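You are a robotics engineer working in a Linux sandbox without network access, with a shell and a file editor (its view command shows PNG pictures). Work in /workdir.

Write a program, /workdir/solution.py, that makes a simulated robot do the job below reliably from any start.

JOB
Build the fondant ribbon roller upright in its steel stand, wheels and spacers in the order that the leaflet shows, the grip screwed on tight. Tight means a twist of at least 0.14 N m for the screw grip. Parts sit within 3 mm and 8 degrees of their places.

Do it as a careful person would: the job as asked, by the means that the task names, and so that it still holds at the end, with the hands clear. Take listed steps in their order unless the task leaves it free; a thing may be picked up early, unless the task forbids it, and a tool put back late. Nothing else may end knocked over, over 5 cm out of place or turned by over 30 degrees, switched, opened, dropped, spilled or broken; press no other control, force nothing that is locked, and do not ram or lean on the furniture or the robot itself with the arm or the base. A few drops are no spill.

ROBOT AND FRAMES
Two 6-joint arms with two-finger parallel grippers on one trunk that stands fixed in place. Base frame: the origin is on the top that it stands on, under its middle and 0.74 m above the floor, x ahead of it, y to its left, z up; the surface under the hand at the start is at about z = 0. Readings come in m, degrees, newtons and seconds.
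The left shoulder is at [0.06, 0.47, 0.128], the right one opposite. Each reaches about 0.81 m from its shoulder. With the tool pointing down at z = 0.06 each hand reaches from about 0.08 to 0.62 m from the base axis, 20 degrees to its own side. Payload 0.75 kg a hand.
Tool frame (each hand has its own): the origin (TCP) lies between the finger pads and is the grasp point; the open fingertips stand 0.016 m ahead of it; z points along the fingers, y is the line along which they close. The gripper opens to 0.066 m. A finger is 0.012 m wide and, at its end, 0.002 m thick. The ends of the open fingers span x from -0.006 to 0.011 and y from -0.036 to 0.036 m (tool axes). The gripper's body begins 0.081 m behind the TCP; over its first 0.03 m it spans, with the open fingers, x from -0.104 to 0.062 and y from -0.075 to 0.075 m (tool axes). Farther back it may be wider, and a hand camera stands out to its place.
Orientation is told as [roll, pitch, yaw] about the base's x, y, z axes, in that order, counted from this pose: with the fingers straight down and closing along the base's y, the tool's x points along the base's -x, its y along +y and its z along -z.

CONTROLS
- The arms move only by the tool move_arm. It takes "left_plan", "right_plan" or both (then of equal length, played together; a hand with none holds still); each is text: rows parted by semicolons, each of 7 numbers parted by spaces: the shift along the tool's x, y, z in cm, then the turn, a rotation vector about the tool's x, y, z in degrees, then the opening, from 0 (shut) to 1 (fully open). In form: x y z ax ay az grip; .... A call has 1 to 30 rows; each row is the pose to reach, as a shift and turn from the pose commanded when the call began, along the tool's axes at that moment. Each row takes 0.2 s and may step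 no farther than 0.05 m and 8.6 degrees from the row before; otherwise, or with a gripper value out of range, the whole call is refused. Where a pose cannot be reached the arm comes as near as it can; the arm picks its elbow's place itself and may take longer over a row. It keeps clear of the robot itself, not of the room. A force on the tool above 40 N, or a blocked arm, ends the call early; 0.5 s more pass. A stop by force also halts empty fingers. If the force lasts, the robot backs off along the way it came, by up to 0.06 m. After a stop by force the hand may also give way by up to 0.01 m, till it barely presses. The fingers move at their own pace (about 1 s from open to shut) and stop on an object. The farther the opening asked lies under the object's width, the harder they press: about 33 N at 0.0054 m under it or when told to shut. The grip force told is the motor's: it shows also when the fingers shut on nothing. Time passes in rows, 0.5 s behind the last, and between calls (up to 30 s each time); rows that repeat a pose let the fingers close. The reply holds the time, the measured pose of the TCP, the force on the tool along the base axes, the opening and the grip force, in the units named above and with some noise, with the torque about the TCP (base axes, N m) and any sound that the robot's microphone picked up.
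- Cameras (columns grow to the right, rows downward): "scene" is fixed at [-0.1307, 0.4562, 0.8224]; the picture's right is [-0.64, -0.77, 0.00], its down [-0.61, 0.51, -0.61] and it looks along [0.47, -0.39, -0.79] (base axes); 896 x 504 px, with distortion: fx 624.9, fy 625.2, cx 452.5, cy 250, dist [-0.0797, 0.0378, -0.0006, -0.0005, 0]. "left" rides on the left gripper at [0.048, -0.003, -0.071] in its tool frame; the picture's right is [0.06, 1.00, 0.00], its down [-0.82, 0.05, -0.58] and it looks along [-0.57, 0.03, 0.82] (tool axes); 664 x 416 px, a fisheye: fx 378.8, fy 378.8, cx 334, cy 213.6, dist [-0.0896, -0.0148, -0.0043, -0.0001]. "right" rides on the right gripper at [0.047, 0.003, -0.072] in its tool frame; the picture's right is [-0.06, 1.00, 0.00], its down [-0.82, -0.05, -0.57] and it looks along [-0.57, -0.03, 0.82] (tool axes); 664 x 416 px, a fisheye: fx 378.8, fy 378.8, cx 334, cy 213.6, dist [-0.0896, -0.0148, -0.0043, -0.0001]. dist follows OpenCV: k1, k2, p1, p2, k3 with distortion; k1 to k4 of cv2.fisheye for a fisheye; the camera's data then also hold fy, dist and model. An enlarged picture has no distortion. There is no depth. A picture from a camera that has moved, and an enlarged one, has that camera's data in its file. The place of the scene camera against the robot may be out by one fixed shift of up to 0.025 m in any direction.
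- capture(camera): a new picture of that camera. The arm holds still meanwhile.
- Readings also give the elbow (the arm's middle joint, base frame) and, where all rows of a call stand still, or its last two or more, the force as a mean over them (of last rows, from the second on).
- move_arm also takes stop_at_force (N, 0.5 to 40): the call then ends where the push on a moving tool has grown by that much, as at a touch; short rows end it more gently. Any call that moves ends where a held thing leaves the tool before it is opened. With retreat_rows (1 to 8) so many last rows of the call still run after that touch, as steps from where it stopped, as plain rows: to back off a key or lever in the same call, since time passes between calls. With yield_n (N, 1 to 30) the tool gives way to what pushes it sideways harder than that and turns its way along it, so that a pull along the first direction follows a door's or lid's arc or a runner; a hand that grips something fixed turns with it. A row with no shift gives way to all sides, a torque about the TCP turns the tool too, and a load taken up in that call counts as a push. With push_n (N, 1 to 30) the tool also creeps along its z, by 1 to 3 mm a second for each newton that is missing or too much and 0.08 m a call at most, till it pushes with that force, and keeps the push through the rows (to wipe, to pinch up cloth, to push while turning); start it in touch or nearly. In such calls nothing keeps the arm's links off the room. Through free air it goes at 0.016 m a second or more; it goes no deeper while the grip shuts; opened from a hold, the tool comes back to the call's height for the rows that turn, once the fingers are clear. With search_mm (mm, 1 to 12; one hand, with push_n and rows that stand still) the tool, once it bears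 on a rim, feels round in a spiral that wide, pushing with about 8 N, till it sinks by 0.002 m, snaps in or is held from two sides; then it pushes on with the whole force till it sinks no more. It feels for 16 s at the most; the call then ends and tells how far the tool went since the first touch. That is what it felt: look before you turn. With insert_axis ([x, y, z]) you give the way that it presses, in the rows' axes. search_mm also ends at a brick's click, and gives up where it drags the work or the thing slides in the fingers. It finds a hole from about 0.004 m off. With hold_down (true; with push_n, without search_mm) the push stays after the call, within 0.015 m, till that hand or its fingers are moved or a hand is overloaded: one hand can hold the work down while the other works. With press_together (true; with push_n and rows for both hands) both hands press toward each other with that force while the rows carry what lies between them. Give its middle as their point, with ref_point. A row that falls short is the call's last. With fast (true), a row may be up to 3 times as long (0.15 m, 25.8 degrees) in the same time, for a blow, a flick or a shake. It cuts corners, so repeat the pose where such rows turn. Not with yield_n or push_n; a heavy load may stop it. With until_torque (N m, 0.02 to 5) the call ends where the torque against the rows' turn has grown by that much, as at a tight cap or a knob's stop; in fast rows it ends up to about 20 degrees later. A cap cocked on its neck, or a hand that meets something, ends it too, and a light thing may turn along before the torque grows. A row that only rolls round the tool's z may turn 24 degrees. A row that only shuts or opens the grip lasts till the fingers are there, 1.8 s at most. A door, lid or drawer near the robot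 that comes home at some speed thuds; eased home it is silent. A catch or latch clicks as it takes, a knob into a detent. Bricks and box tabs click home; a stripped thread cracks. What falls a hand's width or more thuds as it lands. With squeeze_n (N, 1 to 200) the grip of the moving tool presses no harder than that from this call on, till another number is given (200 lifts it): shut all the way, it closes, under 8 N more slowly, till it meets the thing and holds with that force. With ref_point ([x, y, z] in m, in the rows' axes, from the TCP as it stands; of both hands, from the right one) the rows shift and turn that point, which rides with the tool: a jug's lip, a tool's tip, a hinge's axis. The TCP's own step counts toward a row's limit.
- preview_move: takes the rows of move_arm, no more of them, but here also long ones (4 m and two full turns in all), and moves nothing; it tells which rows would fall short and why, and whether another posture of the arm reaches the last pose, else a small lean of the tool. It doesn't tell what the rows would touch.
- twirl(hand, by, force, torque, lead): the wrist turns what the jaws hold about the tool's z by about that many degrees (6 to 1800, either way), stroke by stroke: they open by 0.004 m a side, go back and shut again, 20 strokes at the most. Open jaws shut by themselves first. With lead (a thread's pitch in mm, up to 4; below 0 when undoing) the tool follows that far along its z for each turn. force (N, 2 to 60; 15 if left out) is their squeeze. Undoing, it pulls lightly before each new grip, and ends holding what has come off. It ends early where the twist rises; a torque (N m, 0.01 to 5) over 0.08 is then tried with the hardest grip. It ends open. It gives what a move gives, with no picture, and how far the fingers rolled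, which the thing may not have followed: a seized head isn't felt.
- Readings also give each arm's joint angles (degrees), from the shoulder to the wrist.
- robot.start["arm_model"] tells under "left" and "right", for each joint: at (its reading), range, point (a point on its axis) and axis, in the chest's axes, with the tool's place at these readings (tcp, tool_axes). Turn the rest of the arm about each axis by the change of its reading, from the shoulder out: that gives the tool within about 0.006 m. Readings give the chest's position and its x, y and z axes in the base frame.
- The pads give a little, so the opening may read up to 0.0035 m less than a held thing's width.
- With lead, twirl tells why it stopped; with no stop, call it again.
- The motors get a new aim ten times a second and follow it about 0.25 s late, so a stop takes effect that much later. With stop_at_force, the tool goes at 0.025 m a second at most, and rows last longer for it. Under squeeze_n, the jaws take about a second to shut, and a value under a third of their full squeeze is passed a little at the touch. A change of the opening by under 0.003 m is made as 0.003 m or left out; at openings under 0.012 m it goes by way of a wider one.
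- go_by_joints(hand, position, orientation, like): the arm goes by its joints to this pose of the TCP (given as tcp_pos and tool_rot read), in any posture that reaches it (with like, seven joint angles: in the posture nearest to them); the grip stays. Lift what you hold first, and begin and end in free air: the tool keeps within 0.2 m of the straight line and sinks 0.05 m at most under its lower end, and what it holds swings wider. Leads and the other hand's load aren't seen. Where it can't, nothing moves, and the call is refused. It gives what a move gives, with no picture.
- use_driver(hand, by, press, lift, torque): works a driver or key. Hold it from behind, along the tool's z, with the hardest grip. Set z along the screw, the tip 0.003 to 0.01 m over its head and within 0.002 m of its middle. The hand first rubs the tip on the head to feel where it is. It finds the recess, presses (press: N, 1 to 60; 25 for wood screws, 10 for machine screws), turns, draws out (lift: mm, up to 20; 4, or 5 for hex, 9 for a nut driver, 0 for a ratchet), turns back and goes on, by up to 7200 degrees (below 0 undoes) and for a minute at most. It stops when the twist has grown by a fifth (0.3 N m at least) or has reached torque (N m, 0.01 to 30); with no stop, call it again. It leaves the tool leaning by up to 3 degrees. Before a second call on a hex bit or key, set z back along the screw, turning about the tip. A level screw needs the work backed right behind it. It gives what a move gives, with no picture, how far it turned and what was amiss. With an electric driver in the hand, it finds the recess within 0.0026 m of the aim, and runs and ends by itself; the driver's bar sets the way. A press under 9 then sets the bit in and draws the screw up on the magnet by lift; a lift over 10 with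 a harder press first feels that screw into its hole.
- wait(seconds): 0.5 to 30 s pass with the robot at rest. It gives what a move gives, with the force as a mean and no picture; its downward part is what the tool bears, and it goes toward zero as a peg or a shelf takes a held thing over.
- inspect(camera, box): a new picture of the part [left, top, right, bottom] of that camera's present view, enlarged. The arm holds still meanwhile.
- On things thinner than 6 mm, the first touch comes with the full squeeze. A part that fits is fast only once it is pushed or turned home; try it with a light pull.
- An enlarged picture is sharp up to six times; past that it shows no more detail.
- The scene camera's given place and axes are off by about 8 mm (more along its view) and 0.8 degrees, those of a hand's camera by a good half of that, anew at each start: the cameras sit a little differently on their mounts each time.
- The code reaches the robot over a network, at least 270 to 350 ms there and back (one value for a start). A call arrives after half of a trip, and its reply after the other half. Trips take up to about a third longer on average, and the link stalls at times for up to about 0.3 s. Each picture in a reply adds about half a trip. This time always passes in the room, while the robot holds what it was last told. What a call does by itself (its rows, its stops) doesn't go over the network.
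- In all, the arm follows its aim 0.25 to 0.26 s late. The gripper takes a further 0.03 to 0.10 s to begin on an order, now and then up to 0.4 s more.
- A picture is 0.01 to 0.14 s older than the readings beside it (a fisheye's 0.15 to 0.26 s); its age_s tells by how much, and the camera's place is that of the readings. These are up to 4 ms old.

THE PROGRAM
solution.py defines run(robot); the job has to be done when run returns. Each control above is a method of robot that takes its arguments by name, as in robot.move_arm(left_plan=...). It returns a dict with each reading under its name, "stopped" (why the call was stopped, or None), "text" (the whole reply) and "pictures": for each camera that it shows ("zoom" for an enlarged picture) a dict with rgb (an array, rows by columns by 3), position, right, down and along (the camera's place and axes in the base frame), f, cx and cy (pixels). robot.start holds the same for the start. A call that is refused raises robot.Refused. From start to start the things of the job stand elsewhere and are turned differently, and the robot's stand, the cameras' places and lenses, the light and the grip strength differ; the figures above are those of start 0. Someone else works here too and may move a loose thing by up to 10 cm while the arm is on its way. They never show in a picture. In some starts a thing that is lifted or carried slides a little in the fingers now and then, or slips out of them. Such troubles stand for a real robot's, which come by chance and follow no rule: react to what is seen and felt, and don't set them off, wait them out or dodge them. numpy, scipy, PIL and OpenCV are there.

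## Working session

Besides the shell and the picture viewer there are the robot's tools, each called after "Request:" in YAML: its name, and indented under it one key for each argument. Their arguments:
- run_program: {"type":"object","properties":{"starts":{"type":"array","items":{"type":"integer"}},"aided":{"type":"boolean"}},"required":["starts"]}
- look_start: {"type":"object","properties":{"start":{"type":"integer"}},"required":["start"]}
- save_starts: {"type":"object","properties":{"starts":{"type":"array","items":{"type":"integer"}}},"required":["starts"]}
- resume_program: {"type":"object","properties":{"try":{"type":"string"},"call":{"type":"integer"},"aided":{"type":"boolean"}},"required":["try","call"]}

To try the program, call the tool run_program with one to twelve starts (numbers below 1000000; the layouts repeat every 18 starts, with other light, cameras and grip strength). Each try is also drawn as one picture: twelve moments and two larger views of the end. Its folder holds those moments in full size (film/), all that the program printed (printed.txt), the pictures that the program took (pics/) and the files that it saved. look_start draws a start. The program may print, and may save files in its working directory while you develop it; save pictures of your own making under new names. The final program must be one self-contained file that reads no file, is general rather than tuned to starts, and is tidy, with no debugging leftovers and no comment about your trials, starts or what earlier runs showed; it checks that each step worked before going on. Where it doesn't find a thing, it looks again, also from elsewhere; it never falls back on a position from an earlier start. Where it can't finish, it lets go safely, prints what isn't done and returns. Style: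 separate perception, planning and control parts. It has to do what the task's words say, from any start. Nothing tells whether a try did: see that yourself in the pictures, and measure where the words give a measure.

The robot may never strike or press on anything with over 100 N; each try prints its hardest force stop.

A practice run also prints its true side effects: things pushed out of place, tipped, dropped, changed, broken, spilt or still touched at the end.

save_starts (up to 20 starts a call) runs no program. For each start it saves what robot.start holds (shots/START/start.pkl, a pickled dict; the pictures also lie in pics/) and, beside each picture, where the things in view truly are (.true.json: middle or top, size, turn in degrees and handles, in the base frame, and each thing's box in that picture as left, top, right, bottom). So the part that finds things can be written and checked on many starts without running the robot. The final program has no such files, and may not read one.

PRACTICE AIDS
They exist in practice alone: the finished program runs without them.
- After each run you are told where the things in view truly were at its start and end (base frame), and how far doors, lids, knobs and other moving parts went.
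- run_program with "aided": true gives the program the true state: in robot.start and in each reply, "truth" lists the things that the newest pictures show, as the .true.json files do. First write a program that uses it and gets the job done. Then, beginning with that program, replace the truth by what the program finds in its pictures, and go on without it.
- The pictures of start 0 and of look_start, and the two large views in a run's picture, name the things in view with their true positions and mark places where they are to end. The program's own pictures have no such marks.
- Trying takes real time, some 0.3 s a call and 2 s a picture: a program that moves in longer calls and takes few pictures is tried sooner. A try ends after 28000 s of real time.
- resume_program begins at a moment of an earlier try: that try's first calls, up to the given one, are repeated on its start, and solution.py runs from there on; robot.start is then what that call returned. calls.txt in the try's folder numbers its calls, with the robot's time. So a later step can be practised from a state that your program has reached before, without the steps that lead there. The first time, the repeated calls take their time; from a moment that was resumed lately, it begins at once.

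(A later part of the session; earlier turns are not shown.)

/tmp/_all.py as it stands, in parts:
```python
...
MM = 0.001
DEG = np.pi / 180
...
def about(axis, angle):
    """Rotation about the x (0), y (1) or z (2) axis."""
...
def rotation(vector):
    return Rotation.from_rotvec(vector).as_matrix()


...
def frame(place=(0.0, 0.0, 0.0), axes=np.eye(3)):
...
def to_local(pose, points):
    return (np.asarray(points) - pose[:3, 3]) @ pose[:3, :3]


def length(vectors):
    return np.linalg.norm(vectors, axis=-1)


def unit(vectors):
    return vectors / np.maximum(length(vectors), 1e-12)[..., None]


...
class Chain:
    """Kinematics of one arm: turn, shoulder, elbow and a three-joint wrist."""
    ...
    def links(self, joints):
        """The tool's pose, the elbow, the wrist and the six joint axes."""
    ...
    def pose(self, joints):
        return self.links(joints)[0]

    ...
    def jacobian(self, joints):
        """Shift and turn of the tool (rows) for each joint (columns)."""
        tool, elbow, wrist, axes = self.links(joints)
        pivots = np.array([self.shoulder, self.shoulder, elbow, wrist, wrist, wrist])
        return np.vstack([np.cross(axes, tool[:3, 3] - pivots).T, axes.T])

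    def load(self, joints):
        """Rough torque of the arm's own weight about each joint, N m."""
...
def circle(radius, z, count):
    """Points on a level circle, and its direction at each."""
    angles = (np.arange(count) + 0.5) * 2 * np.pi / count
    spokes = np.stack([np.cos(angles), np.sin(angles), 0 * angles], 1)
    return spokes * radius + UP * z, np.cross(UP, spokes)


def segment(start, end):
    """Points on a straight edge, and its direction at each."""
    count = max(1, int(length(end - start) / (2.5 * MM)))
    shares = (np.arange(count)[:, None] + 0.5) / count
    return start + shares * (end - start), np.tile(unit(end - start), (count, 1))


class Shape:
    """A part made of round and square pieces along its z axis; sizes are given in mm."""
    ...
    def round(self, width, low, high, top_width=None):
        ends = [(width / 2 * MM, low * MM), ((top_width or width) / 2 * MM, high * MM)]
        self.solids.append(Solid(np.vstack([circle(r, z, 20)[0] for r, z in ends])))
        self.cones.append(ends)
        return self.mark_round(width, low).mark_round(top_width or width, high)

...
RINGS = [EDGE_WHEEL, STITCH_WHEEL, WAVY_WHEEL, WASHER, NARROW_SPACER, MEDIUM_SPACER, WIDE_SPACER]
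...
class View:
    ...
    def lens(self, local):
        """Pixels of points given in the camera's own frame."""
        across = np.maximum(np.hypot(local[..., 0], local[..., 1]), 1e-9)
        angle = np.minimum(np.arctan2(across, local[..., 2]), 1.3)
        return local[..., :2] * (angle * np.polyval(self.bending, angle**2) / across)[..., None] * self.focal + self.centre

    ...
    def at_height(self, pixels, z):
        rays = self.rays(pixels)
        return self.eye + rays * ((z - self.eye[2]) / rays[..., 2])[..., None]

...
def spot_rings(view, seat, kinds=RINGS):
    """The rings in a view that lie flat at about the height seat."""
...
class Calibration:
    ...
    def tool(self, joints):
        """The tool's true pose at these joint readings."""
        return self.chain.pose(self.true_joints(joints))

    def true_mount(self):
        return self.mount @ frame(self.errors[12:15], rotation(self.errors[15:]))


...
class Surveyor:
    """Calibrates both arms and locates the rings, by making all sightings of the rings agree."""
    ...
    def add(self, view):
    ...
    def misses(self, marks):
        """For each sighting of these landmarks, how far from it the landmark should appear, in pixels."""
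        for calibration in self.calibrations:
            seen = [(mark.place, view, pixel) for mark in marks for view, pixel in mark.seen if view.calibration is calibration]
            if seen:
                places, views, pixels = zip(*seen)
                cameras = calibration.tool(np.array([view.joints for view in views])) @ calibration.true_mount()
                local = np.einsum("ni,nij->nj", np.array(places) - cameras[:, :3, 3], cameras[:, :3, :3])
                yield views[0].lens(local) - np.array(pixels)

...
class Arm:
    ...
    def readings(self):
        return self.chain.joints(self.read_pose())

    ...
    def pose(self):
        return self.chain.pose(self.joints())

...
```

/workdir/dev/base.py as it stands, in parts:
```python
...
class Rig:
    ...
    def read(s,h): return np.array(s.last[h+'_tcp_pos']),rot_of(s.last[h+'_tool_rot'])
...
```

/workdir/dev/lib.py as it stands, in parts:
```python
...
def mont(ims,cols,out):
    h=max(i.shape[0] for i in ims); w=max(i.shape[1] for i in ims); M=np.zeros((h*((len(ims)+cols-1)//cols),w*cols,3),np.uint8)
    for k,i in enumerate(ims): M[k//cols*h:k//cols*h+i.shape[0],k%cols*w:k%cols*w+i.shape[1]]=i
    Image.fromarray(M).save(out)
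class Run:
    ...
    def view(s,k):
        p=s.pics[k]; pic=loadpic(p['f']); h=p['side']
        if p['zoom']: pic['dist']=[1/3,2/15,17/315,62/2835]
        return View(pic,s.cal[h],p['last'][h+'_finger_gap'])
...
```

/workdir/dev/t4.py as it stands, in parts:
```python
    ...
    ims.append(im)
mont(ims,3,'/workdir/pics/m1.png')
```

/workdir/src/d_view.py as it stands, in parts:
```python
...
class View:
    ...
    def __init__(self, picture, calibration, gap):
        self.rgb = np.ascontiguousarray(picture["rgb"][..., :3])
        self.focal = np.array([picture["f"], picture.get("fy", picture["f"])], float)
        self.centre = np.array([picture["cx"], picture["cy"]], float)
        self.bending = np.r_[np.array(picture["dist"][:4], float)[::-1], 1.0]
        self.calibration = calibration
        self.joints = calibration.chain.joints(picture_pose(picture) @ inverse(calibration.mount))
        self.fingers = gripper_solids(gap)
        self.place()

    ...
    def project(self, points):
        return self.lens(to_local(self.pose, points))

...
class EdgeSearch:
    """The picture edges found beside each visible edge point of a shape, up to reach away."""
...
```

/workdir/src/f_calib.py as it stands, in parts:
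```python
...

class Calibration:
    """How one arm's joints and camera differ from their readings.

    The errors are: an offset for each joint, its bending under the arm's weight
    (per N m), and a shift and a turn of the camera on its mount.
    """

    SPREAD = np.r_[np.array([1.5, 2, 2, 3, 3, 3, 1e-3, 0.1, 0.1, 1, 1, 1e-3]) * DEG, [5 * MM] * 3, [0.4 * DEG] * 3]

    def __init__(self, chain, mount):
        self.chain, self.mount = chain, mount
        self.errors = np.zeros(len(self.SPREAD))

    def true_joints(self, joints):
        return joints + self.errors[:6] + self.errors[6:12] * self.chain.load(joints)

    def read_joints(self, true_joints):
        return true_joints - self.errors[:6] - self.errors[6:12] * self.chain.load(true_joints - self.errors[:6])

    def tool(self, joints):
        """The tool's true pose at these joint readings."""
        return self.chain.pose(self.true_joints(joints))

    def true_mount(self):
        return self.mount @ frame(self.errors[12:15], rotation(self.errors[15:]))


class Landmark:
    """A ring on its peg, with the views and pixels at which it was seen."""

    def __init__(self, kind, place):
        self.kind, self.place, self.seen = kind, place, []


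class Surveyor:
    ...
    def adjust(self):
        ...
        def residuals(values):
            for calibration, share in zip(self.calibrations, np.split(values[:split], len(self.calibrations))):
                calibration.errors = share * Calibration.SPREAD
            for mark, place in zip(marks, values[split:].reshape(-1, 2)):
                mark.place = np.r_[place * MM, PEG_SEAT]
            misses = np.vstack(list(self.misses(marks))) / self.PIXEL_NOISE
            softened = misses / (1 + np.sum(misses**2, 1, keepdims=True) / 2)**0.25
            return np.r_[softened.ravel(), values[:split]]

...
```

```bash
cd /workdir/dev; cat > t7.py <<'EOF'
exec(open('lib.py').read())
# cache sightings with truth association
for run in sys.argv[1:]:
    R=Run(run); S=Surveyor(list(R.cal.values()))
    for k in range(24): S.add(R.view(k))
    rings=[t for t in R.T if t['name'] in [k.name for k in RINGS]]; ob=[]; bad=[]
    for k,v in enumerate(S.views):
        for x in spot_rings(v,.02):
            p=v.at_height(x.pixel,.02); d=[length(p[:2]-t['centre'][:2]) if t['name']==x.kind.name else 9 for t in rings]
            if min(d)<.02: ob.append((k,int(np.argmin(d)),*x.pixel,x.score))
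            else: bad.append((k,x.kind.name,x.pixel,x.score))
    pickle.dump(dict(ob=np.array(ob),bad=bad,rings=rings,q=np.array([v.joints for v in S.views]),side=[p['side'] for p in R.pics[:24]]),open(f'/tmp/sight_{run}.pkl','wb'))
EOF
export OMP_NUM_THREADS=1 OPENBLAS_NUM_THREADS=1; python t7.py 007_start27 008_start18 008_start19 008_start21 008_start22 008_start23 & python t7.py 008_start24 008_start26 008_start29 008_start30 008_start31 008_start33 008_start45; wait
cat > t8.py <<'EOF'
exec(open('lib.py').read())
for f in sorted(glob.glob('/tmp/sight_*.pkl')):
    run=f[11:-4]; D=pickle.load(open(f,'rb')); R=Run(run); V=R.view(0); P0=np.array([[*t['centre'][:2],.02] for t in D['rings']])
    for h in ('left','right'):
        c=R.cal[h]; ob=D['ob'][[D['side'][int(k)]==h for k in D['ob'][:,0]]]; ob=ob[ob[:,4]>.3]; q=D['q'][ob[:,0].astype(int)]; V=R.view(D['side'].index(h))
        def miss(x):
            c.errors=x[:18]*c.SPREAD; P=(P0+np.c_[x[18:].reshape(-1,2),np.zeros(11)]*.0003)[ob[:,1].astype(int)]
            cam=c.tool(q)@c.true_mount(); return V.lens(np.einsum('ni,nij->nj',P-cam[:,:3,3],cam[:,:3,:3]))-ob[:,2:4]
        o=least_squares(lambda x:np.r_[miss(x).ravel()/.3,x],np.zeros(40),loss='soft_l1'); m=miss(o.x)
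        print(run[4:],h[0],len(ob),'%.2f'%np.median(length(m)),c.errors[:6]/DEG,c.errors[7:11]/DEG,c.errors[12:15]*1e3,c.errors[15:]/DEG)
EOF
python t8.py
```

```text
start27 l 66 0.39 [-1.58 -0.17  0.18  2.76 -1.79 -1.41] [ 0.01 -0.03  0.66 -0.79] [-1.72  2.74 -7.97] [-0.02  0.12  0.06]
start27 r 60 0.24 [ 0.82  0.68 -0.66 -1.91 -0.6   1.42] [-0.06  0.03  0.21  0.02] [ 5.24 -2.54 -5.31] [-0.58  0.31  0.2 ]
start18 l 65 0.27 [-0.13 -1.    0.28 -0.72 -0.16 -3.23] [ 0.05 -0.07  1.01  0.05] [-1.87 -2.6  11.46] [0.31 0.54 0.21]
start18 r 66 0.20 [ 0.35  0.77 -1.2  -1.81  0.76  0.75] [-0.05  0.22 -0.61 -0.11] [ -2.4    2.34 -11.44] [-0.19  0.05  0.07]
start19 l 53 0.38 [-0.42  2.93 -4.15  4.41  2.11  0.76] [-0.14  0.74 -3.68 -1.85] [-1.12  9.84 -3.75] [ 0.24 -0.    0.02]
start19 r 75 0.26 [-0.74  0.5  -1.41  0.28  1.73  0.47] [-0.04  0.24 -0.51  0.37] [-3.27  2.2  -6.39] [ 0.   -0.01  0.02]
start21 l 61 0.27 [-1.39  0.93 -0.48  3.97 -0.69 -4.19] [-0.06  0.07 -1.19 -1.23] [ 1.96  7.05 -3.36] [-0.04  0.33  0.12]
start21 r 59 0.35 [-1.29 -0.3   0.2   1.76  1.46  0.36] [ 0.03 -0.01  0.09  0.81] [ 0.1  -1.43 14.08] [-0.36  0.22  0.15]
start22 l 68 0.24 [ 0.88  0.25 -0.45 -1.63  1.29  0.2 ] [-0.01  0.03 -0.59 -0.15] [  3.2   -2.88 -10.87] [-0.25  0.15  0.09]
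start22 r 62 0.24 [ 1.95  0.75 -1.43 -4.53 -1.48 -2.18] [-0.03  0.33 -0.1  -0.82] [  0.66  -2.51 -10.06] [-0.06  0.36  0.16]
start23 l 69 0.26 [-0.04  0.22 -0.43 -0.49 -0.47  2.1 ] [ 0.04  0.05 -0.48 -0.78] [ 0.41 -2.16 -7.5 ] [-0.13  0.15  0.14]
start23 r 70 0.18 [-0.54 -0.09  0.36  1.58  0.25 -0.03] [ 0.02 -0.1   0.34  0.04] [-0.02 -0.35 -0.93] [-0.12  0.01  0.01]
start24 l 61 0.22 [-0.91  0.58 -0.29  2.63 -0.97 -2.31] [-0.05  0.13 -0.71 -1.09] [3.97 1.13 6.58] [ 0.15  0.07 -0.01]
start24 r 51 0.31 [-0.62  1.22 -0.91 -0.6   2.65 -0.36] [-0.09  0.02 -0.99  0.18] [-1.05  1.76  4.84] [-0.31  0.37  0.22]
start26 l 73 0.34 [-0.18 -1.33  2.02 -2.77 -2.64 -3.83] [ 0.07 -0.43  2.08  0.57] [-0.    1.06 -3.95] [-0.29  0.3   0.12]
start26 r 67 0.26 [-1.01 -1.    0.95  2.76  0.85 -0.09] [ 0.04 -0.25  1.16  0.72] [-4.51 -0.6   5.29] [-0.08  0.36  0.24]
start29 l 75 0.24 [-1.76  0.05 -0.3   3.84 -1.99  1.18] [ 0.04  0.03 -0.32 -0.51] [-3.22  1.85 -8.58] [0.07 0.02 0.06]
start29 r 62 0.29 [ 0.89 -0.86  0.98 -1.45 -1.39  1.26] [ 0.05 -0.11  0.93  0.06] [-3.81 -0.81  2.35] [0.13 0.21 0.19]
start30 l 84 0.27 [ 0.95  0.21 -0.3  -0.71  1.8   0.63] [-0.04  0.02 -0.54 -0.09] [ 3.91 -0.05 -7.49] [-0.17  0.15  0.09]
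start30 r 80 0.19 [-0.42 -0.49 -1.09  0.86  1.87  1.98] [0.02 0.03 1.14 0.9 ] [-0.14 -3.57  5.61] [-0.2  -0.23 -0.11]
start31 l 76 0.20 [ 0.36  0.13  0.01 -0.62  0.06 -0.19] [ 0.01  0.01 -0.84 -0.52] [ 3.02 -3.72 -0.84] [-0.76 -0.14 -0.12]
start31 r 73 0.22 [ 0.15  0.7  -0.27 -1.51  0.31  0.97] [-0.04  0.04 -0.73 -0.04] [ 3.27 -0.99  1.84] [-0.17  0.19  0.13]
start33 l 79 0.23 [ 0.97 -1.49  1.47 -3.42  0.05 -0.71] [ 0.05 -0.38  1.26  0.74] [-1.06 -6.4  -9.92] [-0.05  0.11  0.07]
start33 r 74 0.28 [-0.57  0.61 -0.21 -0.26  1.61  0.61] [-0.01 -0.05 -0.69  0.32] [ 0.89 -2.73  2.14] [-0.9   0.28  0.19]
start45 l 65 0.34 [-1.63  0.32 -0.5   2.71 -1.74 -1.36] [-0.03  0.08  0.32 -1.13] [5.13 1.89 0.19] [ 0.04  0.07 -0.  ]
start45 r 59 0.34 [ 1.04  0.81 -1.02 -1.97 -0.59  2.1 ] [-0.06  0.12  0.08 -0.47] [-4.58 -0.21  0.29] [-0.31  0.2   0.21]
```

```bash
cd /workdir/dev; cat > t9.py <<'EOF'
exec(open('lib.py').read())
import collections
tot=collections.defaultdict(list); par=collections.defaultdict(list); RES=[]
for f in sorted(glob.glob('/tmp/sight_*.pkl'))[int(sys.argv[1])::2]:
    run=f[11:-4]; D=pickle.load(open(f,'rb')); R=Run(run); P0=np.array([[*t['centre'][:2],.02] for t in D['rings']])
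    for h in ('left','right'):
        c=R.cal[h]; ob=D['ob'][[D['side'][int(k)]==h for k in D['ob'][:,0]]]; ob=ob[ob[:,4]>.3]; vi=ob[:,0].astype(int); q=D['q'][vi]; V=R.view(D['side'].index(h)); g=c.chain.load(q); qm=q.mean(0)
        dirs=np.sign(D['q']-np.roll(D['q'],1,0))[vi]
        # 0-5 offs,6-11 flex,12-17 mount,18-23 gain,24-29 dir,30-35 sgn load, 36-38 intr, 39-45 z by kind
        kind=np.array([[k.name for k in RINGS].index(t['name']) for t in D['rings']])
        sig=np.r_[np.array([2,2,2,3,3,3, 0,.15,.15,1.5,1.5,0])*DEG,[.008]*3,[.4*DEG]*3,[.01]*6,[.15*DEG]*6,[.2*DEG]*6,2,2,2,[.0005]*7,[.0003]*22]
        def miss(x):
            x=x*sig; P=(P0+np.c_[x[46:].reshape(-1,2),x[39:46][kind]])[ob[:,1].astype(int)]
            cam=c.chain.pose(q+x[:6]+x[6:12]*(g-g.mean(0))+x[18:24]*(q-qm)+x[24:30]*dirs+x[30:36]*np.tanh(g/.03))@c.mount@frame(x[12:15],rotation(x[15:18]))
            return (V.lens(np.einsum('ni,nij->nj',P-cam[:,:3,3],cam[:,:3,:3]))-V.centre)*(1+x[36]/379)+V.centre+x[37:39]-ob[:,2:4]
        b=[*range(6),*range(12,18),*range(39,68)]
        for name,fr in (('offs',b),('flex',b+[7,8,9,10]),('gain',b+[*range(18,24)]),('dir',b+[*range(24,30)]),('sgn',b+[33,34,35]),('intr',b+[36,37,38])):
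            def F(y):
                x=np.zeros(68); x[fr]=y; m=miss(x)/.2; return np.r_[(m/(1+(m**2).sum(1,keepdims=True)/2)**.25).ravel(),y]
            o=least_squares(F,np.zeros(len(fr)),method='lm'); x=np.zeros(68); x[fr]=o.x
            tot[name].append(o.cost+.5*np.linalg.slogdet(o.jac.T@o.jac)[1]); par[name].append((x*sig)[fr[41:]] if name!='offs' else (x*sig)[39:46]*1e3)
            if name=='offs': RES+= [(kind[int(j)],*m) for j,m in zip(ob[:,1],miss(x))]
for n in tot: print(n,(np.array(tot[n])-tot['offs']).round(0),'mean',np.mean(par[n],0)/(DEG if n in('flex','dir','sgn','gain') else 1),'sd',np.std(par[n],0)/(DEG if n in('flex','dir','sgn','gain') else 1))
RES=np.array(RES); print([(RINGS[k].name,np.median(length(RES[RES[:,0]==k,1:])).round(2).item()) for k in range(7)])
EOF
export OMP_NUM_THREADS=1 OPENBLAS_NUM_THREADS=1; python t9.py 0 > /tmp/a & python t9.py 1; wait; cat /tmp/a
```

```text
offs [0. 0. 0. 0. 0. 0. 0. 0. 0. 0. 0. 0.] mean [-0.09 -0.32  0.27  0.41  0.09  0.01 -0.1 ] sd [0.84 1.06 0.92 0.56 0.83 0.34 0.62]
flex [ -41.  -15.  -18.  -18.  -11.   -2. -149.  -17.  -26.  -12.  -46.  -40.] mean [ 0.02 -0.06  0.27  0.15] sd [0.04 0.17 0.99 0.51]
gain [ -42.  -15.  -26.  -24.   -4.    1. -140.  -25.  -37.   -5.  -63.  -25.] mean [ 0.11 -0.02 -0.06 -0.06 -0.02 -0.02] sd [0.24 0.25 0.21 0.36 0.31 0.06]
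dir [  7.  10.  13. -14.  11.  14.  -9.   4. -19.  15.  -6. -62.] mean [-0.02 -0.01 -0.01 -0.01 -0.   -0.03] sd [0.05 0.04 0.03 0.02 0.03 0.04]
sgn [-30.  -0.   0. -19.  -7.  -2. -99.  -8. -18.  -4. -19. -49.] mean [ 0.01 -0.02  0.03] sd [0.1  0.05 0.15]
intr [ 1.  2. -4. -3. -7.  1. -7. -1.  2.  0. -6. -0.] mean [-0.48 -0.43  0.29] sd [1.93 1.66 1.31]
[('edge wheel', 0.31), ('stitch wheel', 0.43), ('wavy wheel', 0.32), ('washer', 0.32), ('narrow spacer', 0.31), ('medium spacer', 0.22), ('wide spacer', 0.27)]
offs [0. 0. 0. 0. 0. 0. 0. 0. 0. 0. 0. 0. 0. 0.] mean [-0.26 -0.71 -0.06  0.4   0.31  0.   -0.12] sd [0.67 0.82 0.52 0.33 0.49 0.28 0.42]
flex [-101.   -3. -174.  -41.   -7.  -14.  -10.  -44.   -2.  -36.   -4.  -25. -124.  -11.] mean [-0.04  0.1  -0.44 -0.58] sd [0.05 0.15 1.03 0.62]
gain [ -84.   -8. -214.  -38.   -3.  -35.   -9.  -45.   -2.  -26.   -4.  -22. -102.  -10.] mean [-0.18  0.03  0.13  0.09  0.23 -0.04] sd [0.33 0.25 0.23 0.31 0.36 0.1 ]
dir [-11.  10. -61. -36.  10. -10.   5. -48.   8. -13.  14.   7. -23.  -5.] mean [-0.   -0.02  0.01  0.01  0.01  0.02] sd [0.06 0.09 0.05 0.06 0.04 0.06]
sgn [-104.   -5. -102.  -22.  -11.  -23.   -7.  -21.    2.  -23.    4.  -14. -157.  -19.] mean [-0.   -0.01 -0.23] sd [0.14 0.05 0.26]
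intr [-24.  -2.  -8.  -3.   2.  -5.  -5.  -4.   1.  -3.   3.  -1. -34.  -4.] mean [-0.25  0.88  2.11] sd [2.12 1.49 2.97]
[('edge wheel', 0.32), ('stitch wheel', 0.46), ('wavy wheel', 0.35), ('washer', 0.37), ('narrow spacer', 0.35), ('medium spacer', 0.3), ('wide spacer', 0.26)]
```

```bash
cd /workdir/dev; cat > t10.py <<'EOF'
exec(open('lib.py').read())
import collections
tot=collections.defaultdict(list); par=collections.defaultdict(list)
for f in sorted(glob.glob('/tmp/sight_*.pkl'))[int(sys.argv[1])::2]:
    run=f[11:-4]; D=pickle.load(open(f,'rb')); R=Run(run); P0=np.array([[*t['centre'][:2],.02] for t in D['rings']])
    for h in ('left','right'):
        c=R.cal[h]; ob=D['ob'][[D['side'][int(k)]==h for k in D['ob'][:,0]]]; ob=ob[ob[:,4]>.3]; vi=ob[:,0].astype(int); q=D['q'][vi]; V=R.view(D['side'].index(h)); g=c.chain.load(q); qm=q.mean(0)
        kind=np.array([[k.name for k in RINGS].index(t['name']) for t in D['rings']]); T0=c.chain.pose(q); Ji=np.array([np.linalg.inv(c.chain.jacobian(x)) for x in q])
        G=dict(offs=np.array([2,2,2,3,3,3])*DEG,mount=[.008]*3+[.4*DEG]*3,flex=np.array([0,.15,.15,1.5,1.5,0])*DEG,gain=[.01]*6,curve=[.01]*6,wrot=[2*DEG]*3,wsh=[.004]*3,arot=[2*DEG]*3,frot=[2*DEG]*3,trot=[2*DEG]*3,base=[.002]*3+[.3*DEG]*3,link=[.002]*3,kz=[.0005]*7,lm=[.0003]*22)
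        for name in ('','flex','gain','gain curve','gain flex','wrot wsh','arot wsh','frot wsh','trot wsh','base link','wrot wsh trot -','wrot arot frot trot wsh'):
            use=[k for k in ['offs','mount','kz','lm']+name.split() if k!='-' and not (k=='offs' and '-' in name)]; sp=np.cumsum([len(G[k]) for k in use])
            def un(y):
                x={k:np.zeros(len(v)) for k,v in G.items()}; x.update({k:a*G[k] for k,a in zip(use,np.split(y,sp[:-1]))}); return x
            def F(y):
                x=un(y); P=(P0+np.c_[x['lm'].reshape(-1,2),x['kz'][kind]])[ob[:,1].astype(int)]
                qq=q+x['offs']+x['flex']*(g-g.mean(0))+x['gain']*(q-qm)+x['curve']*(q-qm)**2; T,el,wr,ax=c.chain.links(qq)
                w=x['wrot']+about(2,q[:,0])@x['arot']+about(2,q[:,0])@about(1,q[:,1]+q[:,2])@x['frot']+T[:,:3,:3]@x['trot']
                p=T[:,:3,3]+x['wsh']+unit(el-c.chain.shoulder)*x['link'][0]+unit(wr-el)*x['link'][1]+ax[:,1]*x['link'][2]
                cam=frame(c.chain.shoulder+x['base'][:3],rotation(x['base'][3:]))@frame(p-c.chain.shoulder,rotation(w)@T[:,:3,:3])@c.mount@frame(x['mount'][:3],rotation(x['mount'][3:]))
                m=(V.lens(np.einsum('ni,nij->nj',P-cam[:,:3,3],cam[:,:3,:3]))-ob[:,2:4])/.2
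                return np.r_[(m/(1+(m**2).sum(1,keepdims=True)/2)**.25).ravel(),y]
            o=least_squares(F,np.zeros(sp[-1]),method='lm',ftol=1e-5)
            tot[name].append(o.cost+.5*np.linalg.slogdet(o.jac.T@o.jac)[1])
for n in tot: print('%24s'%n,(np.array(tot[n])-(tot[''] if n else 0)).round(0))
EOF
export OMP_NUM_THREADS=1 OPENBLAS_NUM_THREADS=1; time python t10.py 0 > /tmp/a & python t10.py 1; wait; cat /tmp/a
```

```text
                         [198. 139. 159. 193. 153. 127. 403. 180. 234. 162. 207. 245.]
                    flex [ -41.  -15.  -18.  -18.  -11.   -2. -149.  -17.  -26.  -12.  -46.  -40.]
                    gain [ -42.  -15.  -26.  -24.   -4.    1. -140.  -25.  -37.   -5.  -63.  -25.]
              gain curve [ -36.   -6.  -21.  -23.    4.    6. -162.  -36.  -34.    2.  -54.  -35.]
               gain flex [ -41.  -12.  -25.  -24.   -1.    5. -150.  -23.  -36.   -4.  -62.  -46.]
                wrot wsh [ -67.  -16.  -39.  -75.  -11.   -2. -262.  -47.  -95.  -18.  -68.  -86.]
                arot wsh [ -70.  -17.  -41.  -76.   -7.   -2. -263.  -48.  -97.  -16.  -71.  -91.]
                frot wsh [ -69.  -17.  -41.  -77.   -8.   -1. -262.  -49.  -95.  -17.  -68.  -92.]
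                trot wsh [ -74.  -23.  -45.  -82.   -9.   -7. -266.  -51.  -89.  -17.  -67.  -95.]
               base link [ -75.  -22.  -43.  -78.  -18.  -10. -254.  -52.  -93.  -31.  -82.  -93.]
         wrot wsh trot - [113. 309. 607. 298. 155. 182. 834. 408. 445. 254. 617. 396.]
 wrot arot frot trot wsh [ -59.   -5.  -28.  -65.   -0.    7. -254.  -38.  -84.   -9.  -57.  -86.]
                         [306. 142. 386. 200. 149. 184. 137. 196. 202. 185. 137. 166. 354. 158.]
                    flex [-101.   -3. -174.  -41.   -7.  -14.  -10.  -44.   -2.  -36.   -4.  -25. -124.  -11.]
                    gain [ -84.   -8. -214.  -38.   -3.  -35.   -9.  -45.   -2.  -26.   -4.  -22. -102.  -10.]
              gain curve [-106.   -9. -230.  -41.    1.  -37.   -2.  -47.   -3.  -27.    5.  -15. -135.  -20.]
               gain flex [-103.   -7. -218.  -41.   -3.  -36.   -9.  -45.   -2.  -29.   -3.  -20. -133.  -22.]
                wrot wsh [-183.  -25. -261.  -67.  -20.  -43.  -12.  -79.  -62.  -59.   -7.  -26. -222.  -40.]
                arot wsh [-185.  -26. -260.  -67.  -21.  -45.  -14.  -79.  -60.  -59.   -6.  -26. -224.  -40.]
                frot wsh [-184.  -27. -261.  -67.  -20.  -45.  -14.  -79.  -58.  -59.   -6.  -27. -224.  -38.]
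                trot wsh [-188.  -29. -264.  -68.  -23.  -49.  -17.  -80.  -62.  -65.  -13.  -32. -229.  -37.]
               base link [-184.  -30. -258.  -70.  -22.  -47.  -20.  -79.  -61.  -63.  -11.  -33. -225.  -45.]
         wrot wsh trot - [626. 188. 752. 382. 394. 518. 503. 269. 676. 376.  76. 254. 560. 192.]
 wrot arot frot trot wsh [-172.  -14. -251.  -56.   -8.  -38.   -1.  -68.  -48.  -47.    5.  -18. -211.  -29.]
real	0m43.465s
user	0m43.083s
sys	0m0.055s
```

```bash
cd /workdir/dev; sed -e "s/for name in ('','flex'.*/for name in ('wsh','base','wsh link','wsh flex','wsh gain','wsh trot','base link'):/" -e "s/base=\[.002\]\*3/base=[.005]*3/; s/wsh=\[.004\]/wsh=[.005]/" -e "s/tot\[''\] if n else 0/tot['wsh'] if n!='wsh' else 0/" -e "s/^            tot\[name\].append/            if name=='wsh': x=un(o.x); print(run[4:],h[0],x['wsh']*1e3,x['offs']\/DEG,x['mount'][:3]*1e3,x['mount'][3:]\/DEG,x['kz']*1e3)\n            tot[name].append/" t10.py > t11.py
export OMP_NUM_THREADS=1 OPENBLAS_NUM_THREADS=1; python t11.py 0 > /tmp/a & python t11.py 1; wait; cat /tmp/a
```

```text
start18 l [-4.53  1.28  0.88] [ 0.33 -0.21 -0.34 -0.73 -0.32 -3.01] [-1.38 -1.58 10.87] [0.33 0.48 0.28] [ 0.01 -0.11  0.33  0.41 -0.44 -0.2  -0.01]
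start18 r [ 2.51  1.99 -1.24] [ 0.56 -0.06  0.11 -1.82  0.76  0.93] [ -2.25   2.06 -11.34] [-0.2   0.05  0.06] [ 0.08 -0.39  0.06  0.18  0.29 -0.05 -0.15]
start21 l [-0.45 -2.46  3.  ] [-1.28  0.41 -0.07  3.97 -0.58 -4.19] [2.23 4.74 0.29] [-0.09  0.3   0.11] [-0.17 -0.73  0.3   0.61  0.36  0.09 -0.49]
start21 r [ 6.72 -2.28 -0.78] [-0.62 -0.04  0.21  1.84  1.43  0.72] [-0.05 -0.6  12.25] [-0.31  0.31  0.23] [-0.27 -0.32  0.39  0.34  0.21 -0.02 -0.32]
start23 l [-1.61  0.18  3.44] [ 0.12  0.62 -0.48 -0.51 -0.44  2.16] [ 0.85 -3.02 -4.38] [-0.06  0.08  0.1 ] [-0.28 -1.04  0.16  0.97  0.3   0.2  -0.34]
start23 r [-0.18 -1.68  0.25] [-0.52  0.24 -0.21  1.6   0.22 -0.09] [-0.09 -0.06 -1.03] [-0.1   0.03  0.02] [-0.24  0.02  0.    0.3   0.3  -0.05 -0.34]
start26 l [-10.7    2.19   0.06] [ 0.86 -0.03 -0.23 -2.81 -2.86 -3.37] [ 0.04  3.25 -6.46] [-0.24  0.36  0.18] [ 0.09 -0.61  0.29  0.53 -0.04  0.01 -0.27]
start26 r [ 1.05 -3.08 -1.48] [-0.86 -0.3  -0.35  2.82  0.81 -0.17] [-4.32  0.82  2.47] [-0.08  0.34  0.24] [-0.06 -0.62  0.22  0.41  0.19 -0.15  0.04]
start30 l [6.48 0.9  0.21] [ 0.31 -0.25  0.02 -0.73  1.82  0.44] [ 3.68 -0.65 -6.81] [-0.18  0.15  0.1 ] [-0.06 -0.34  0.58  0.59 -0.19 -0.05 -0.52]
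start30 r [ 0.44 -1.2  -3.65] [-0.35 -0.29 -1.01  0.89  1.77  1.97] [ 0.1  -1.42  1.74] [-0.18 -0.26 -0.14] [-0.15 -0.96  0.82  0.62 -0.19 -0.12  0.01]
start33 l [-2.38  2.66 -0.06] [ 1.14 -0.54 -0.4  -3.47 -0.03 -0.54] [ -1.21  -4.53 -12.45] [0.01 0.14 0.09] [ 0.24 -0.11  0.83  0.   -0.71 -0.17 -0.08]
start33 r [ 6.23 -0.98 -0.07] [ 0.08  0.31 -0.15 -0.25  1.67  0.89] [ 0.6  -2.78  2.66] [-0.84  0.35  0.27] [ 0.03 -0.3  -0.14  0.26  0.51  0.12 -0.48]
                     wsh [122. 114. 111. 109. 142. 117. 134. 126. 142. 143. 137. 150.]
                    base [ -3.   1.   1.   1.  -7.  -1.   2.   0.  -0. -14. -14.  -3.]
                wsh link [ 5.  4.  5.  4. -1.  3.  4.  3. -3.  4.  3.  4.]
                wsh flex [5. 6. 6. 7. 4. 3. 6. 3. 4. 6. 5. 2.]
                wsh gain [10. 12. 12. 11.  8.  9. 11. 10.  5. 13.  7.  6.]
                wsh trot [2. 3. 3. 3. 3. 3. 3. 3. 3. 3. 3. 1.]
               base link [  2.   5.   5.   4.  -5.   2.   5.   3.  -3.  -9. -10.   1.]
start27 l [-7.54 -1.07  1.81] [-0.75  0.54 -0.54  2.74 -1.73 -1.06] [-1.02  2.93 -6.11] [0.04 0.09 0.04] [-0.18 -1.04  0.15  0.83  0.39  0.24 -0.4 ]
start27 r [-3.31  2.34 -2.82] [ 0.45  0.   -0.37 -1.94 -0.58  1.29] [ 5.3  -1.96 -6.22] [-0.58  0.25  0.19] [-0.33  0.03  0.    0.35  0.25 -0.19 -0.09]
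start19 l [ 8.89 -4.86  1.39] [-1.14  0.17  0.18  4.41  2.18  0.25] [-1.4   5.66  2.78] [ 0.27 -0.03 -0.01] [-0.08 -0.52 -0.02  0.76  0.12 -0.38  0.1 ]
start19 r [ 5.86  0.21 -1.22] [-0.22 -0.24 -0.02  0.32  1.74  0.82] [-2.87  2.22 -6.96] [ 0.01 -0.01  0.02] [-0.24 -0.5  -0.18  0.35  0.41 -0.02  0.2 ]
start22 l [2.52 0.62 0.95] [ 0.6   0.01 -0.18 -1.63  1.3   0.08] [ 3.13 -3.75 -9.76] [-0.27  0.13  0.09] [ 0.07 -0.21  0.58  0.25 -0.17 -0.27 -0.26]
start22 r [-4.32  3.97 -2.08] [ 1.45  0.19 -0.03 -4.56 -1.45 -2.42] [ 0.61 -2.4  -9.22] [-0.04  0.29  0.15] [ 0.21  0.12  0.06 -0.29  0.32 -0.06 -0.35]
start24 l [-0.72 -1.46  1.95] [-0.78  0.21  0.26  2.65 -0.92 -2.21] [ 4.44 -0.77  9.06] [ 0.07  0.04 -0.03] [-0.26 -0.82  0.07  0.59  0.34  0.21 -0.14]
start24 r [ 7.6   1.48 -1.7 ] [-0.06 -0.09 -0.14 -0.43  2.74 -0.  ] [-1.22  2.35  4.99] [-0.13  0.42  0.3 ] [-0.3   0.04  0.15 -0.    0.37 -0.28  0.04]
start29 l [-6.24 -3.08  1.98] [-1.2   0.46 -0.34  3.86 -1.96  1.31] [-3.03  0.81 -7.12] [0.02 0.02 0.05] [-0.31 -0.82  0.54  0.81  0.34 -0.11 -0.48]
start29 r [-4.62  0.54 -0.68] [ 0.43  0.12 -0.16 -1.48 -1.23  1.04] [-4.25 -0.64  0.17] [-0.03  0.23  0.2 ] [-0.02 -0.69  0.49  0.46  0.01 -0.02 -0.21]
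start31 l [1.58 0.55 3.06] [ 0.2   0.12  0.04 -0.65  0.09 -0.31] [ 2.94 -4.96  2.23] [-0.71 -0.17 -0.13] [ 0.   -0.81  0.58  0.43  0.4  -0.31 -0.32]
start31 r [ 2.9   1.09 -0.33] [ 0.42  0.03  0.24 -1.51  0.35  1.16] [ 3.31 -1.79  2.72] [-0.19  0.21  0.17] [ 0.06 -0.32  0.31  0.25  0.36 -0.1  -0.56]
start45 l [-7.73 -2.88  1.87] [-0.72  0.66 -0.6   2.69 -1.67 -1.07] [5.99 1.49 2.74] [ 0.05  0.01 -0.03] [ 0.08 -0.76 -0.08  0.78  0.2   0.14 -0.38]
start45 r [-4.16  2.55 -2.82] [ 0.57  0.02 -0.38 -1.99 -0.57  1.89] [-4.93 -0.28  0.64] [-0.35  0.2   0.2 ] [-0.49 -0.06  0.    0.29  0.11  0.15  0.01]
                     wsh [114. 112. 118. 128. 123. 133. 117. 114. 136. 117. 123. 132. 121. 119.]
                    base [-2.  1. -1. -2.  1. -0. -1.  0. -1.  2.  1.  0. -2. -0.]
                wsh link [ 4. -0.  3.  2.  4.  3.  3. -1.  3.  4.  3.  4.  4. -7.]
                wsh flex [ 6.  5.  6.  4.  5. -2.  3.  4.  4.  6.  8.  6.  2.  1.]
                wsh gain [13. 10.  7. 10.  8.  2.  9.  8. 11. 11. 11. 11.  9.  7.]
                wsh trot [3. 2. 3. 3. 3. 3. 3. 3. 3. 3. 2. 3. 3. 3.]
               base link [ 3.  1.  3. -1.  6.  2.  2. -1.  2.  5.  5.  4.  2. -6.]
```

```bash
cd /workdir/dev; python - <<'EOF'
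import re
s=open('../src/f_calib.py').read()
a=s.index('class Calibration'); b=s.index('class Landmark')
s=s[:a]+'''class Calibration:
    """How one arm differs from its readings: joint offsets, a shift of its base, a shift and a turn of its camera."""

    SPREAD = np.r_[np.array([1, 0.7, 0.7, 3, 2, 2]) * DEG, np.array([5, 3, 3, 4, 4, 8]) * MM, [0.4 * DEG] * 3]

    def __init__(self, read_chain, mount):
        self.read_chain, self.mount = read_chain, mount
        self.chain = Chain(read_chain.shoulder)
        self.set_errors(np.zeros(len(self.SPREAD)))

    def set_errors(self, errors):
        self.errors, self.offsets = errors, errors[:6]
        self.chain.shoulder = self.read_chain.shoulder + errors[6:9]
        self.true_mount = frame(errors[9:12]) @ self.mount @ frame(axes=rotation(errors[12:]))

    def tool(self, readings):
        """The tool's true pose at these joint readings."""
        return self.chain.pose(readings + self.offsets)


'''+s[b:]
s=s.replace('true_mount()','true_mount').replace('calibration.errors = share * Calibration.SPREAD','calibration.set_errors(share * Calibration.SPREAD)')
open('../src/f_calib.py','w').write(s)
s=open('../src/d_view.py').read().replace('true_mount()','true_mount').replace('calibration.chain.joints','calibration.read_chain.joints'); open('../src/d_view.py','w').write(s)
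EOF
cat > t12.py <<'EOF'
exec(open('lib.py').read())
# truth-based calibration, then finger edge geometry
def truthcal(run):
    D=pickle.load(open(f'/tmp/sight_{run}.pkl','rb')); R=Run(run); P0=np.array([[*t['centre'][:2],.02] for t in D['rings']]); R.cov={}
    for h in ('left','right'):
        c=R.cal[h]; ob=D['ob'][[D['side'][int(k)]==h for k in D['ob'][:,0]]]; ob=ob[ob[:,4]>.3]; q=D['q'][ob[:,0].astype(int)]; V=R.view(D['side'].index(h))
        def F(x):
            c.set_errors(x[:15]*c.SPREAD); P=(P0+x[15:].reshape(-1,3)*.0003)[ob[:,1].astype(int)]
            cam=c.tool(q)@c.true_mount; m=(V.lens(np.einsum('ni,nij->nj',P-cam[:,:3,3],cam[:,:3,:3]))-ob[:,2:4])/.2
            return np.r_[(m/(1+(m**2).sum(1,keepdims=True)/2)**.25).ravel(),x]
        o=least_squares(F,np.zeros(48),method='lm'); F(o.x); R.cov[h]=(np.linalg.inv(o.jac.T@o.jac)[:15,:15]*np.outer(c.SPREAD,c.SPREAD))[9:,9:]
    return R
def lines(p,gap):
    A,B,C,D,E=p[:3],p[3:6],np.r_[p[6:8],-12],np.r_[p[8:10],-12],p[10:13]
    return [((a*MM+[0,gap/2,0])*[1,s,1],(b*MM+[0,gap/2,0])*[1,s,1]) for s in (1,-1) for a,b in ((A,C),(E,B),(B,D))]
if __name__=='__main__':
  p0=np.array([10,3,16,-3,0,16,17,13,-14,1,10,0,16.]); items=[]; cams=[]
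  for f in sorted(glob.glob('/tmp/sight_*.pkl')):
    R=truthcal(f[11:-4])
    for h,ks in (('left',range(12)),('right',range(12,24))):
        v=R.view(ks[0]); v.rgb=np.mean([R.view(k).rgb for k in ks],0).astype(np.uint8); cams.append((R.cal[h].true_mount,np.linalg.cholesky(np.linalg.inv(R.cov[h])).T)); items.append((v,.066,len(cams)-1))
        if 'start27' in f and h=='left':
            for k in range(26,30): items.append((R.view(k),R.pics[k]['last']['left_finger_gap'],len(cams)-1))
  print(np.sqrt(np.diag(R.cov['left']))*1e3)
  pickle.dump([(v.rgb,g,i) for v,g,i in items],open('/tmp/fi.pkl','wb'))
  p=p0.copy(); dx=np.zeros((len(cams),6))
  for reach in (3.5,2,1.2,1):
    obs=[]
    for v,gap,i in items:
        v.pose=frame(dx[i,:3])@cams[i][0]@frame(axes=rotation(dx[i,3:])); v.eye=v.pose[:3,3]; v.fingers=[]
        for j,(a,b) in enumerate(lines(p,gap)):
            sh=Shape(); sh.lines=[segment(a*.9+b*.1,b*.9+a*.1)]; s=EdgeSearch(sh,np.eye(4),[v],reach*MM,()); k=s.strength.argmax(1); n=np.arange(len(k))
            P=(s.points+s.normals*s.offsets[n,k][:,None])[s.strength[n,k]>.85]; obs+=[(i,j,gap,*r) for r in unit(to_local(v.pose,P))]
    obs=np.array(obs); ci=obs[:,0].astype(int); lj=obs[:,1].astype(int); M=np.array([c[0] for c in cams])
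    def F(x,raw=False):
        p=x[:13]; d=x[13:].reshape(-1,6)*1e-3; T=(frame(d[:,:3])@M@frame(axes=rotation(d[:,3:])))[ci]; L=np.array(lines(p,0))[lj]; L[:,:,1]+=(np.where(lj<3,1,-1)*obs[:,2]/2)[:,None]
        n=unit(np.cross(L[:,0]-T[:,:3,3],L[:,1]-T[:,:3,3])); r=np.sum(n*np.einsum('nij,nj->ni',T[:,:3,:3],obs[:,3:]),1)*379
        if raw: return r
        r=r/.5; return np.r_[r/(1+r*r/2)**.25,np.concatenate([c[1]@e for c,e in zip(cams,d)])/1.5,(p-p0)/4]
    o=least_squares(F,np.r_[p,dx.ravel()*1e3],method='lm',ftol=1e-5); p=o.x[:13]; dx=o.x[13:].reshape(-1,6)*1e-3; r=F(o.x,True)
    print(len(obs),p,[np.median(abs(r[lj==j])).round(2).item() for j in range(6)],dx.std(0)*1e3,dx.mean(0)*1e3)
  ims=[]
  for v,gap,i in items[::4]:
    im=cv2.resize(v.rgb,None,fx=2,fy=2,interpolation=cv2.INTER_CUBIC)
    for a,b in lines(p,gap):
        for u in v.project(np.linspace(a,b,10)): cv2.circle(im,tuple((u*2+.5).round().astype(int).tolist()),1,(255,0,0),-1)
    ims.append(im[200:560,250:1100])
  mont(ims,2,'/workdir/pics/m1.png')
EOF
python t12.py
```

```text
[0.51 0.47 0.26 1.25 4.   5.61]
1300 [  8.53   2.7   15.57  -1.18   0.03  16.05  14.15  14.47 -11.39   2.88   9.99   0.12  16.29] [0.09, 0.23, 0.1, 0.09, 0.15, 0.12] [0.64 0.97 0.59 1.67 3.42 4.15] [-0.05 -0.4  -0.07  0.18  1.35 -0.47]
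1256 [  8.52   2.71  15.57  -1.2    0.06  16.19  14.23  14.25 -11.3    2.84  10.     0.11  16.21] [0.07, 0.24, 0.1, 0.08, 0.14, 0.13] [0.63 0.96 0.58 1.65 3.42 4.17] [-0.04 -0.39 -0.06  0.17  1.29 -0.41]
1254 [  8.55   2.65  15.55  -1.21   0.06  16.2   14.22  14.28 -11.29   2.83  10.     0.13  16.26] [0.07, 0.23, 0.1, 0.09, 0.14, 0.13] [0.63 0.96 0.58 1.65 3.42 4.16] [-0.04 -0.39 -0.06  0.17  1.29 -0.41]
1254 [  8.55   2.63  15.55  -1.19   0.06  16.18  14.23  14.27 -11.29   2.84  10.     0.13  16.27] [0.07, 0.24, 0.11, 0.09, 0.14, 0.13] [0.63 0.96 0.58 1.65 3.41 4.16] [-0.04 -0.39 -0.06  0.17  1.29 -0.4 ]
```

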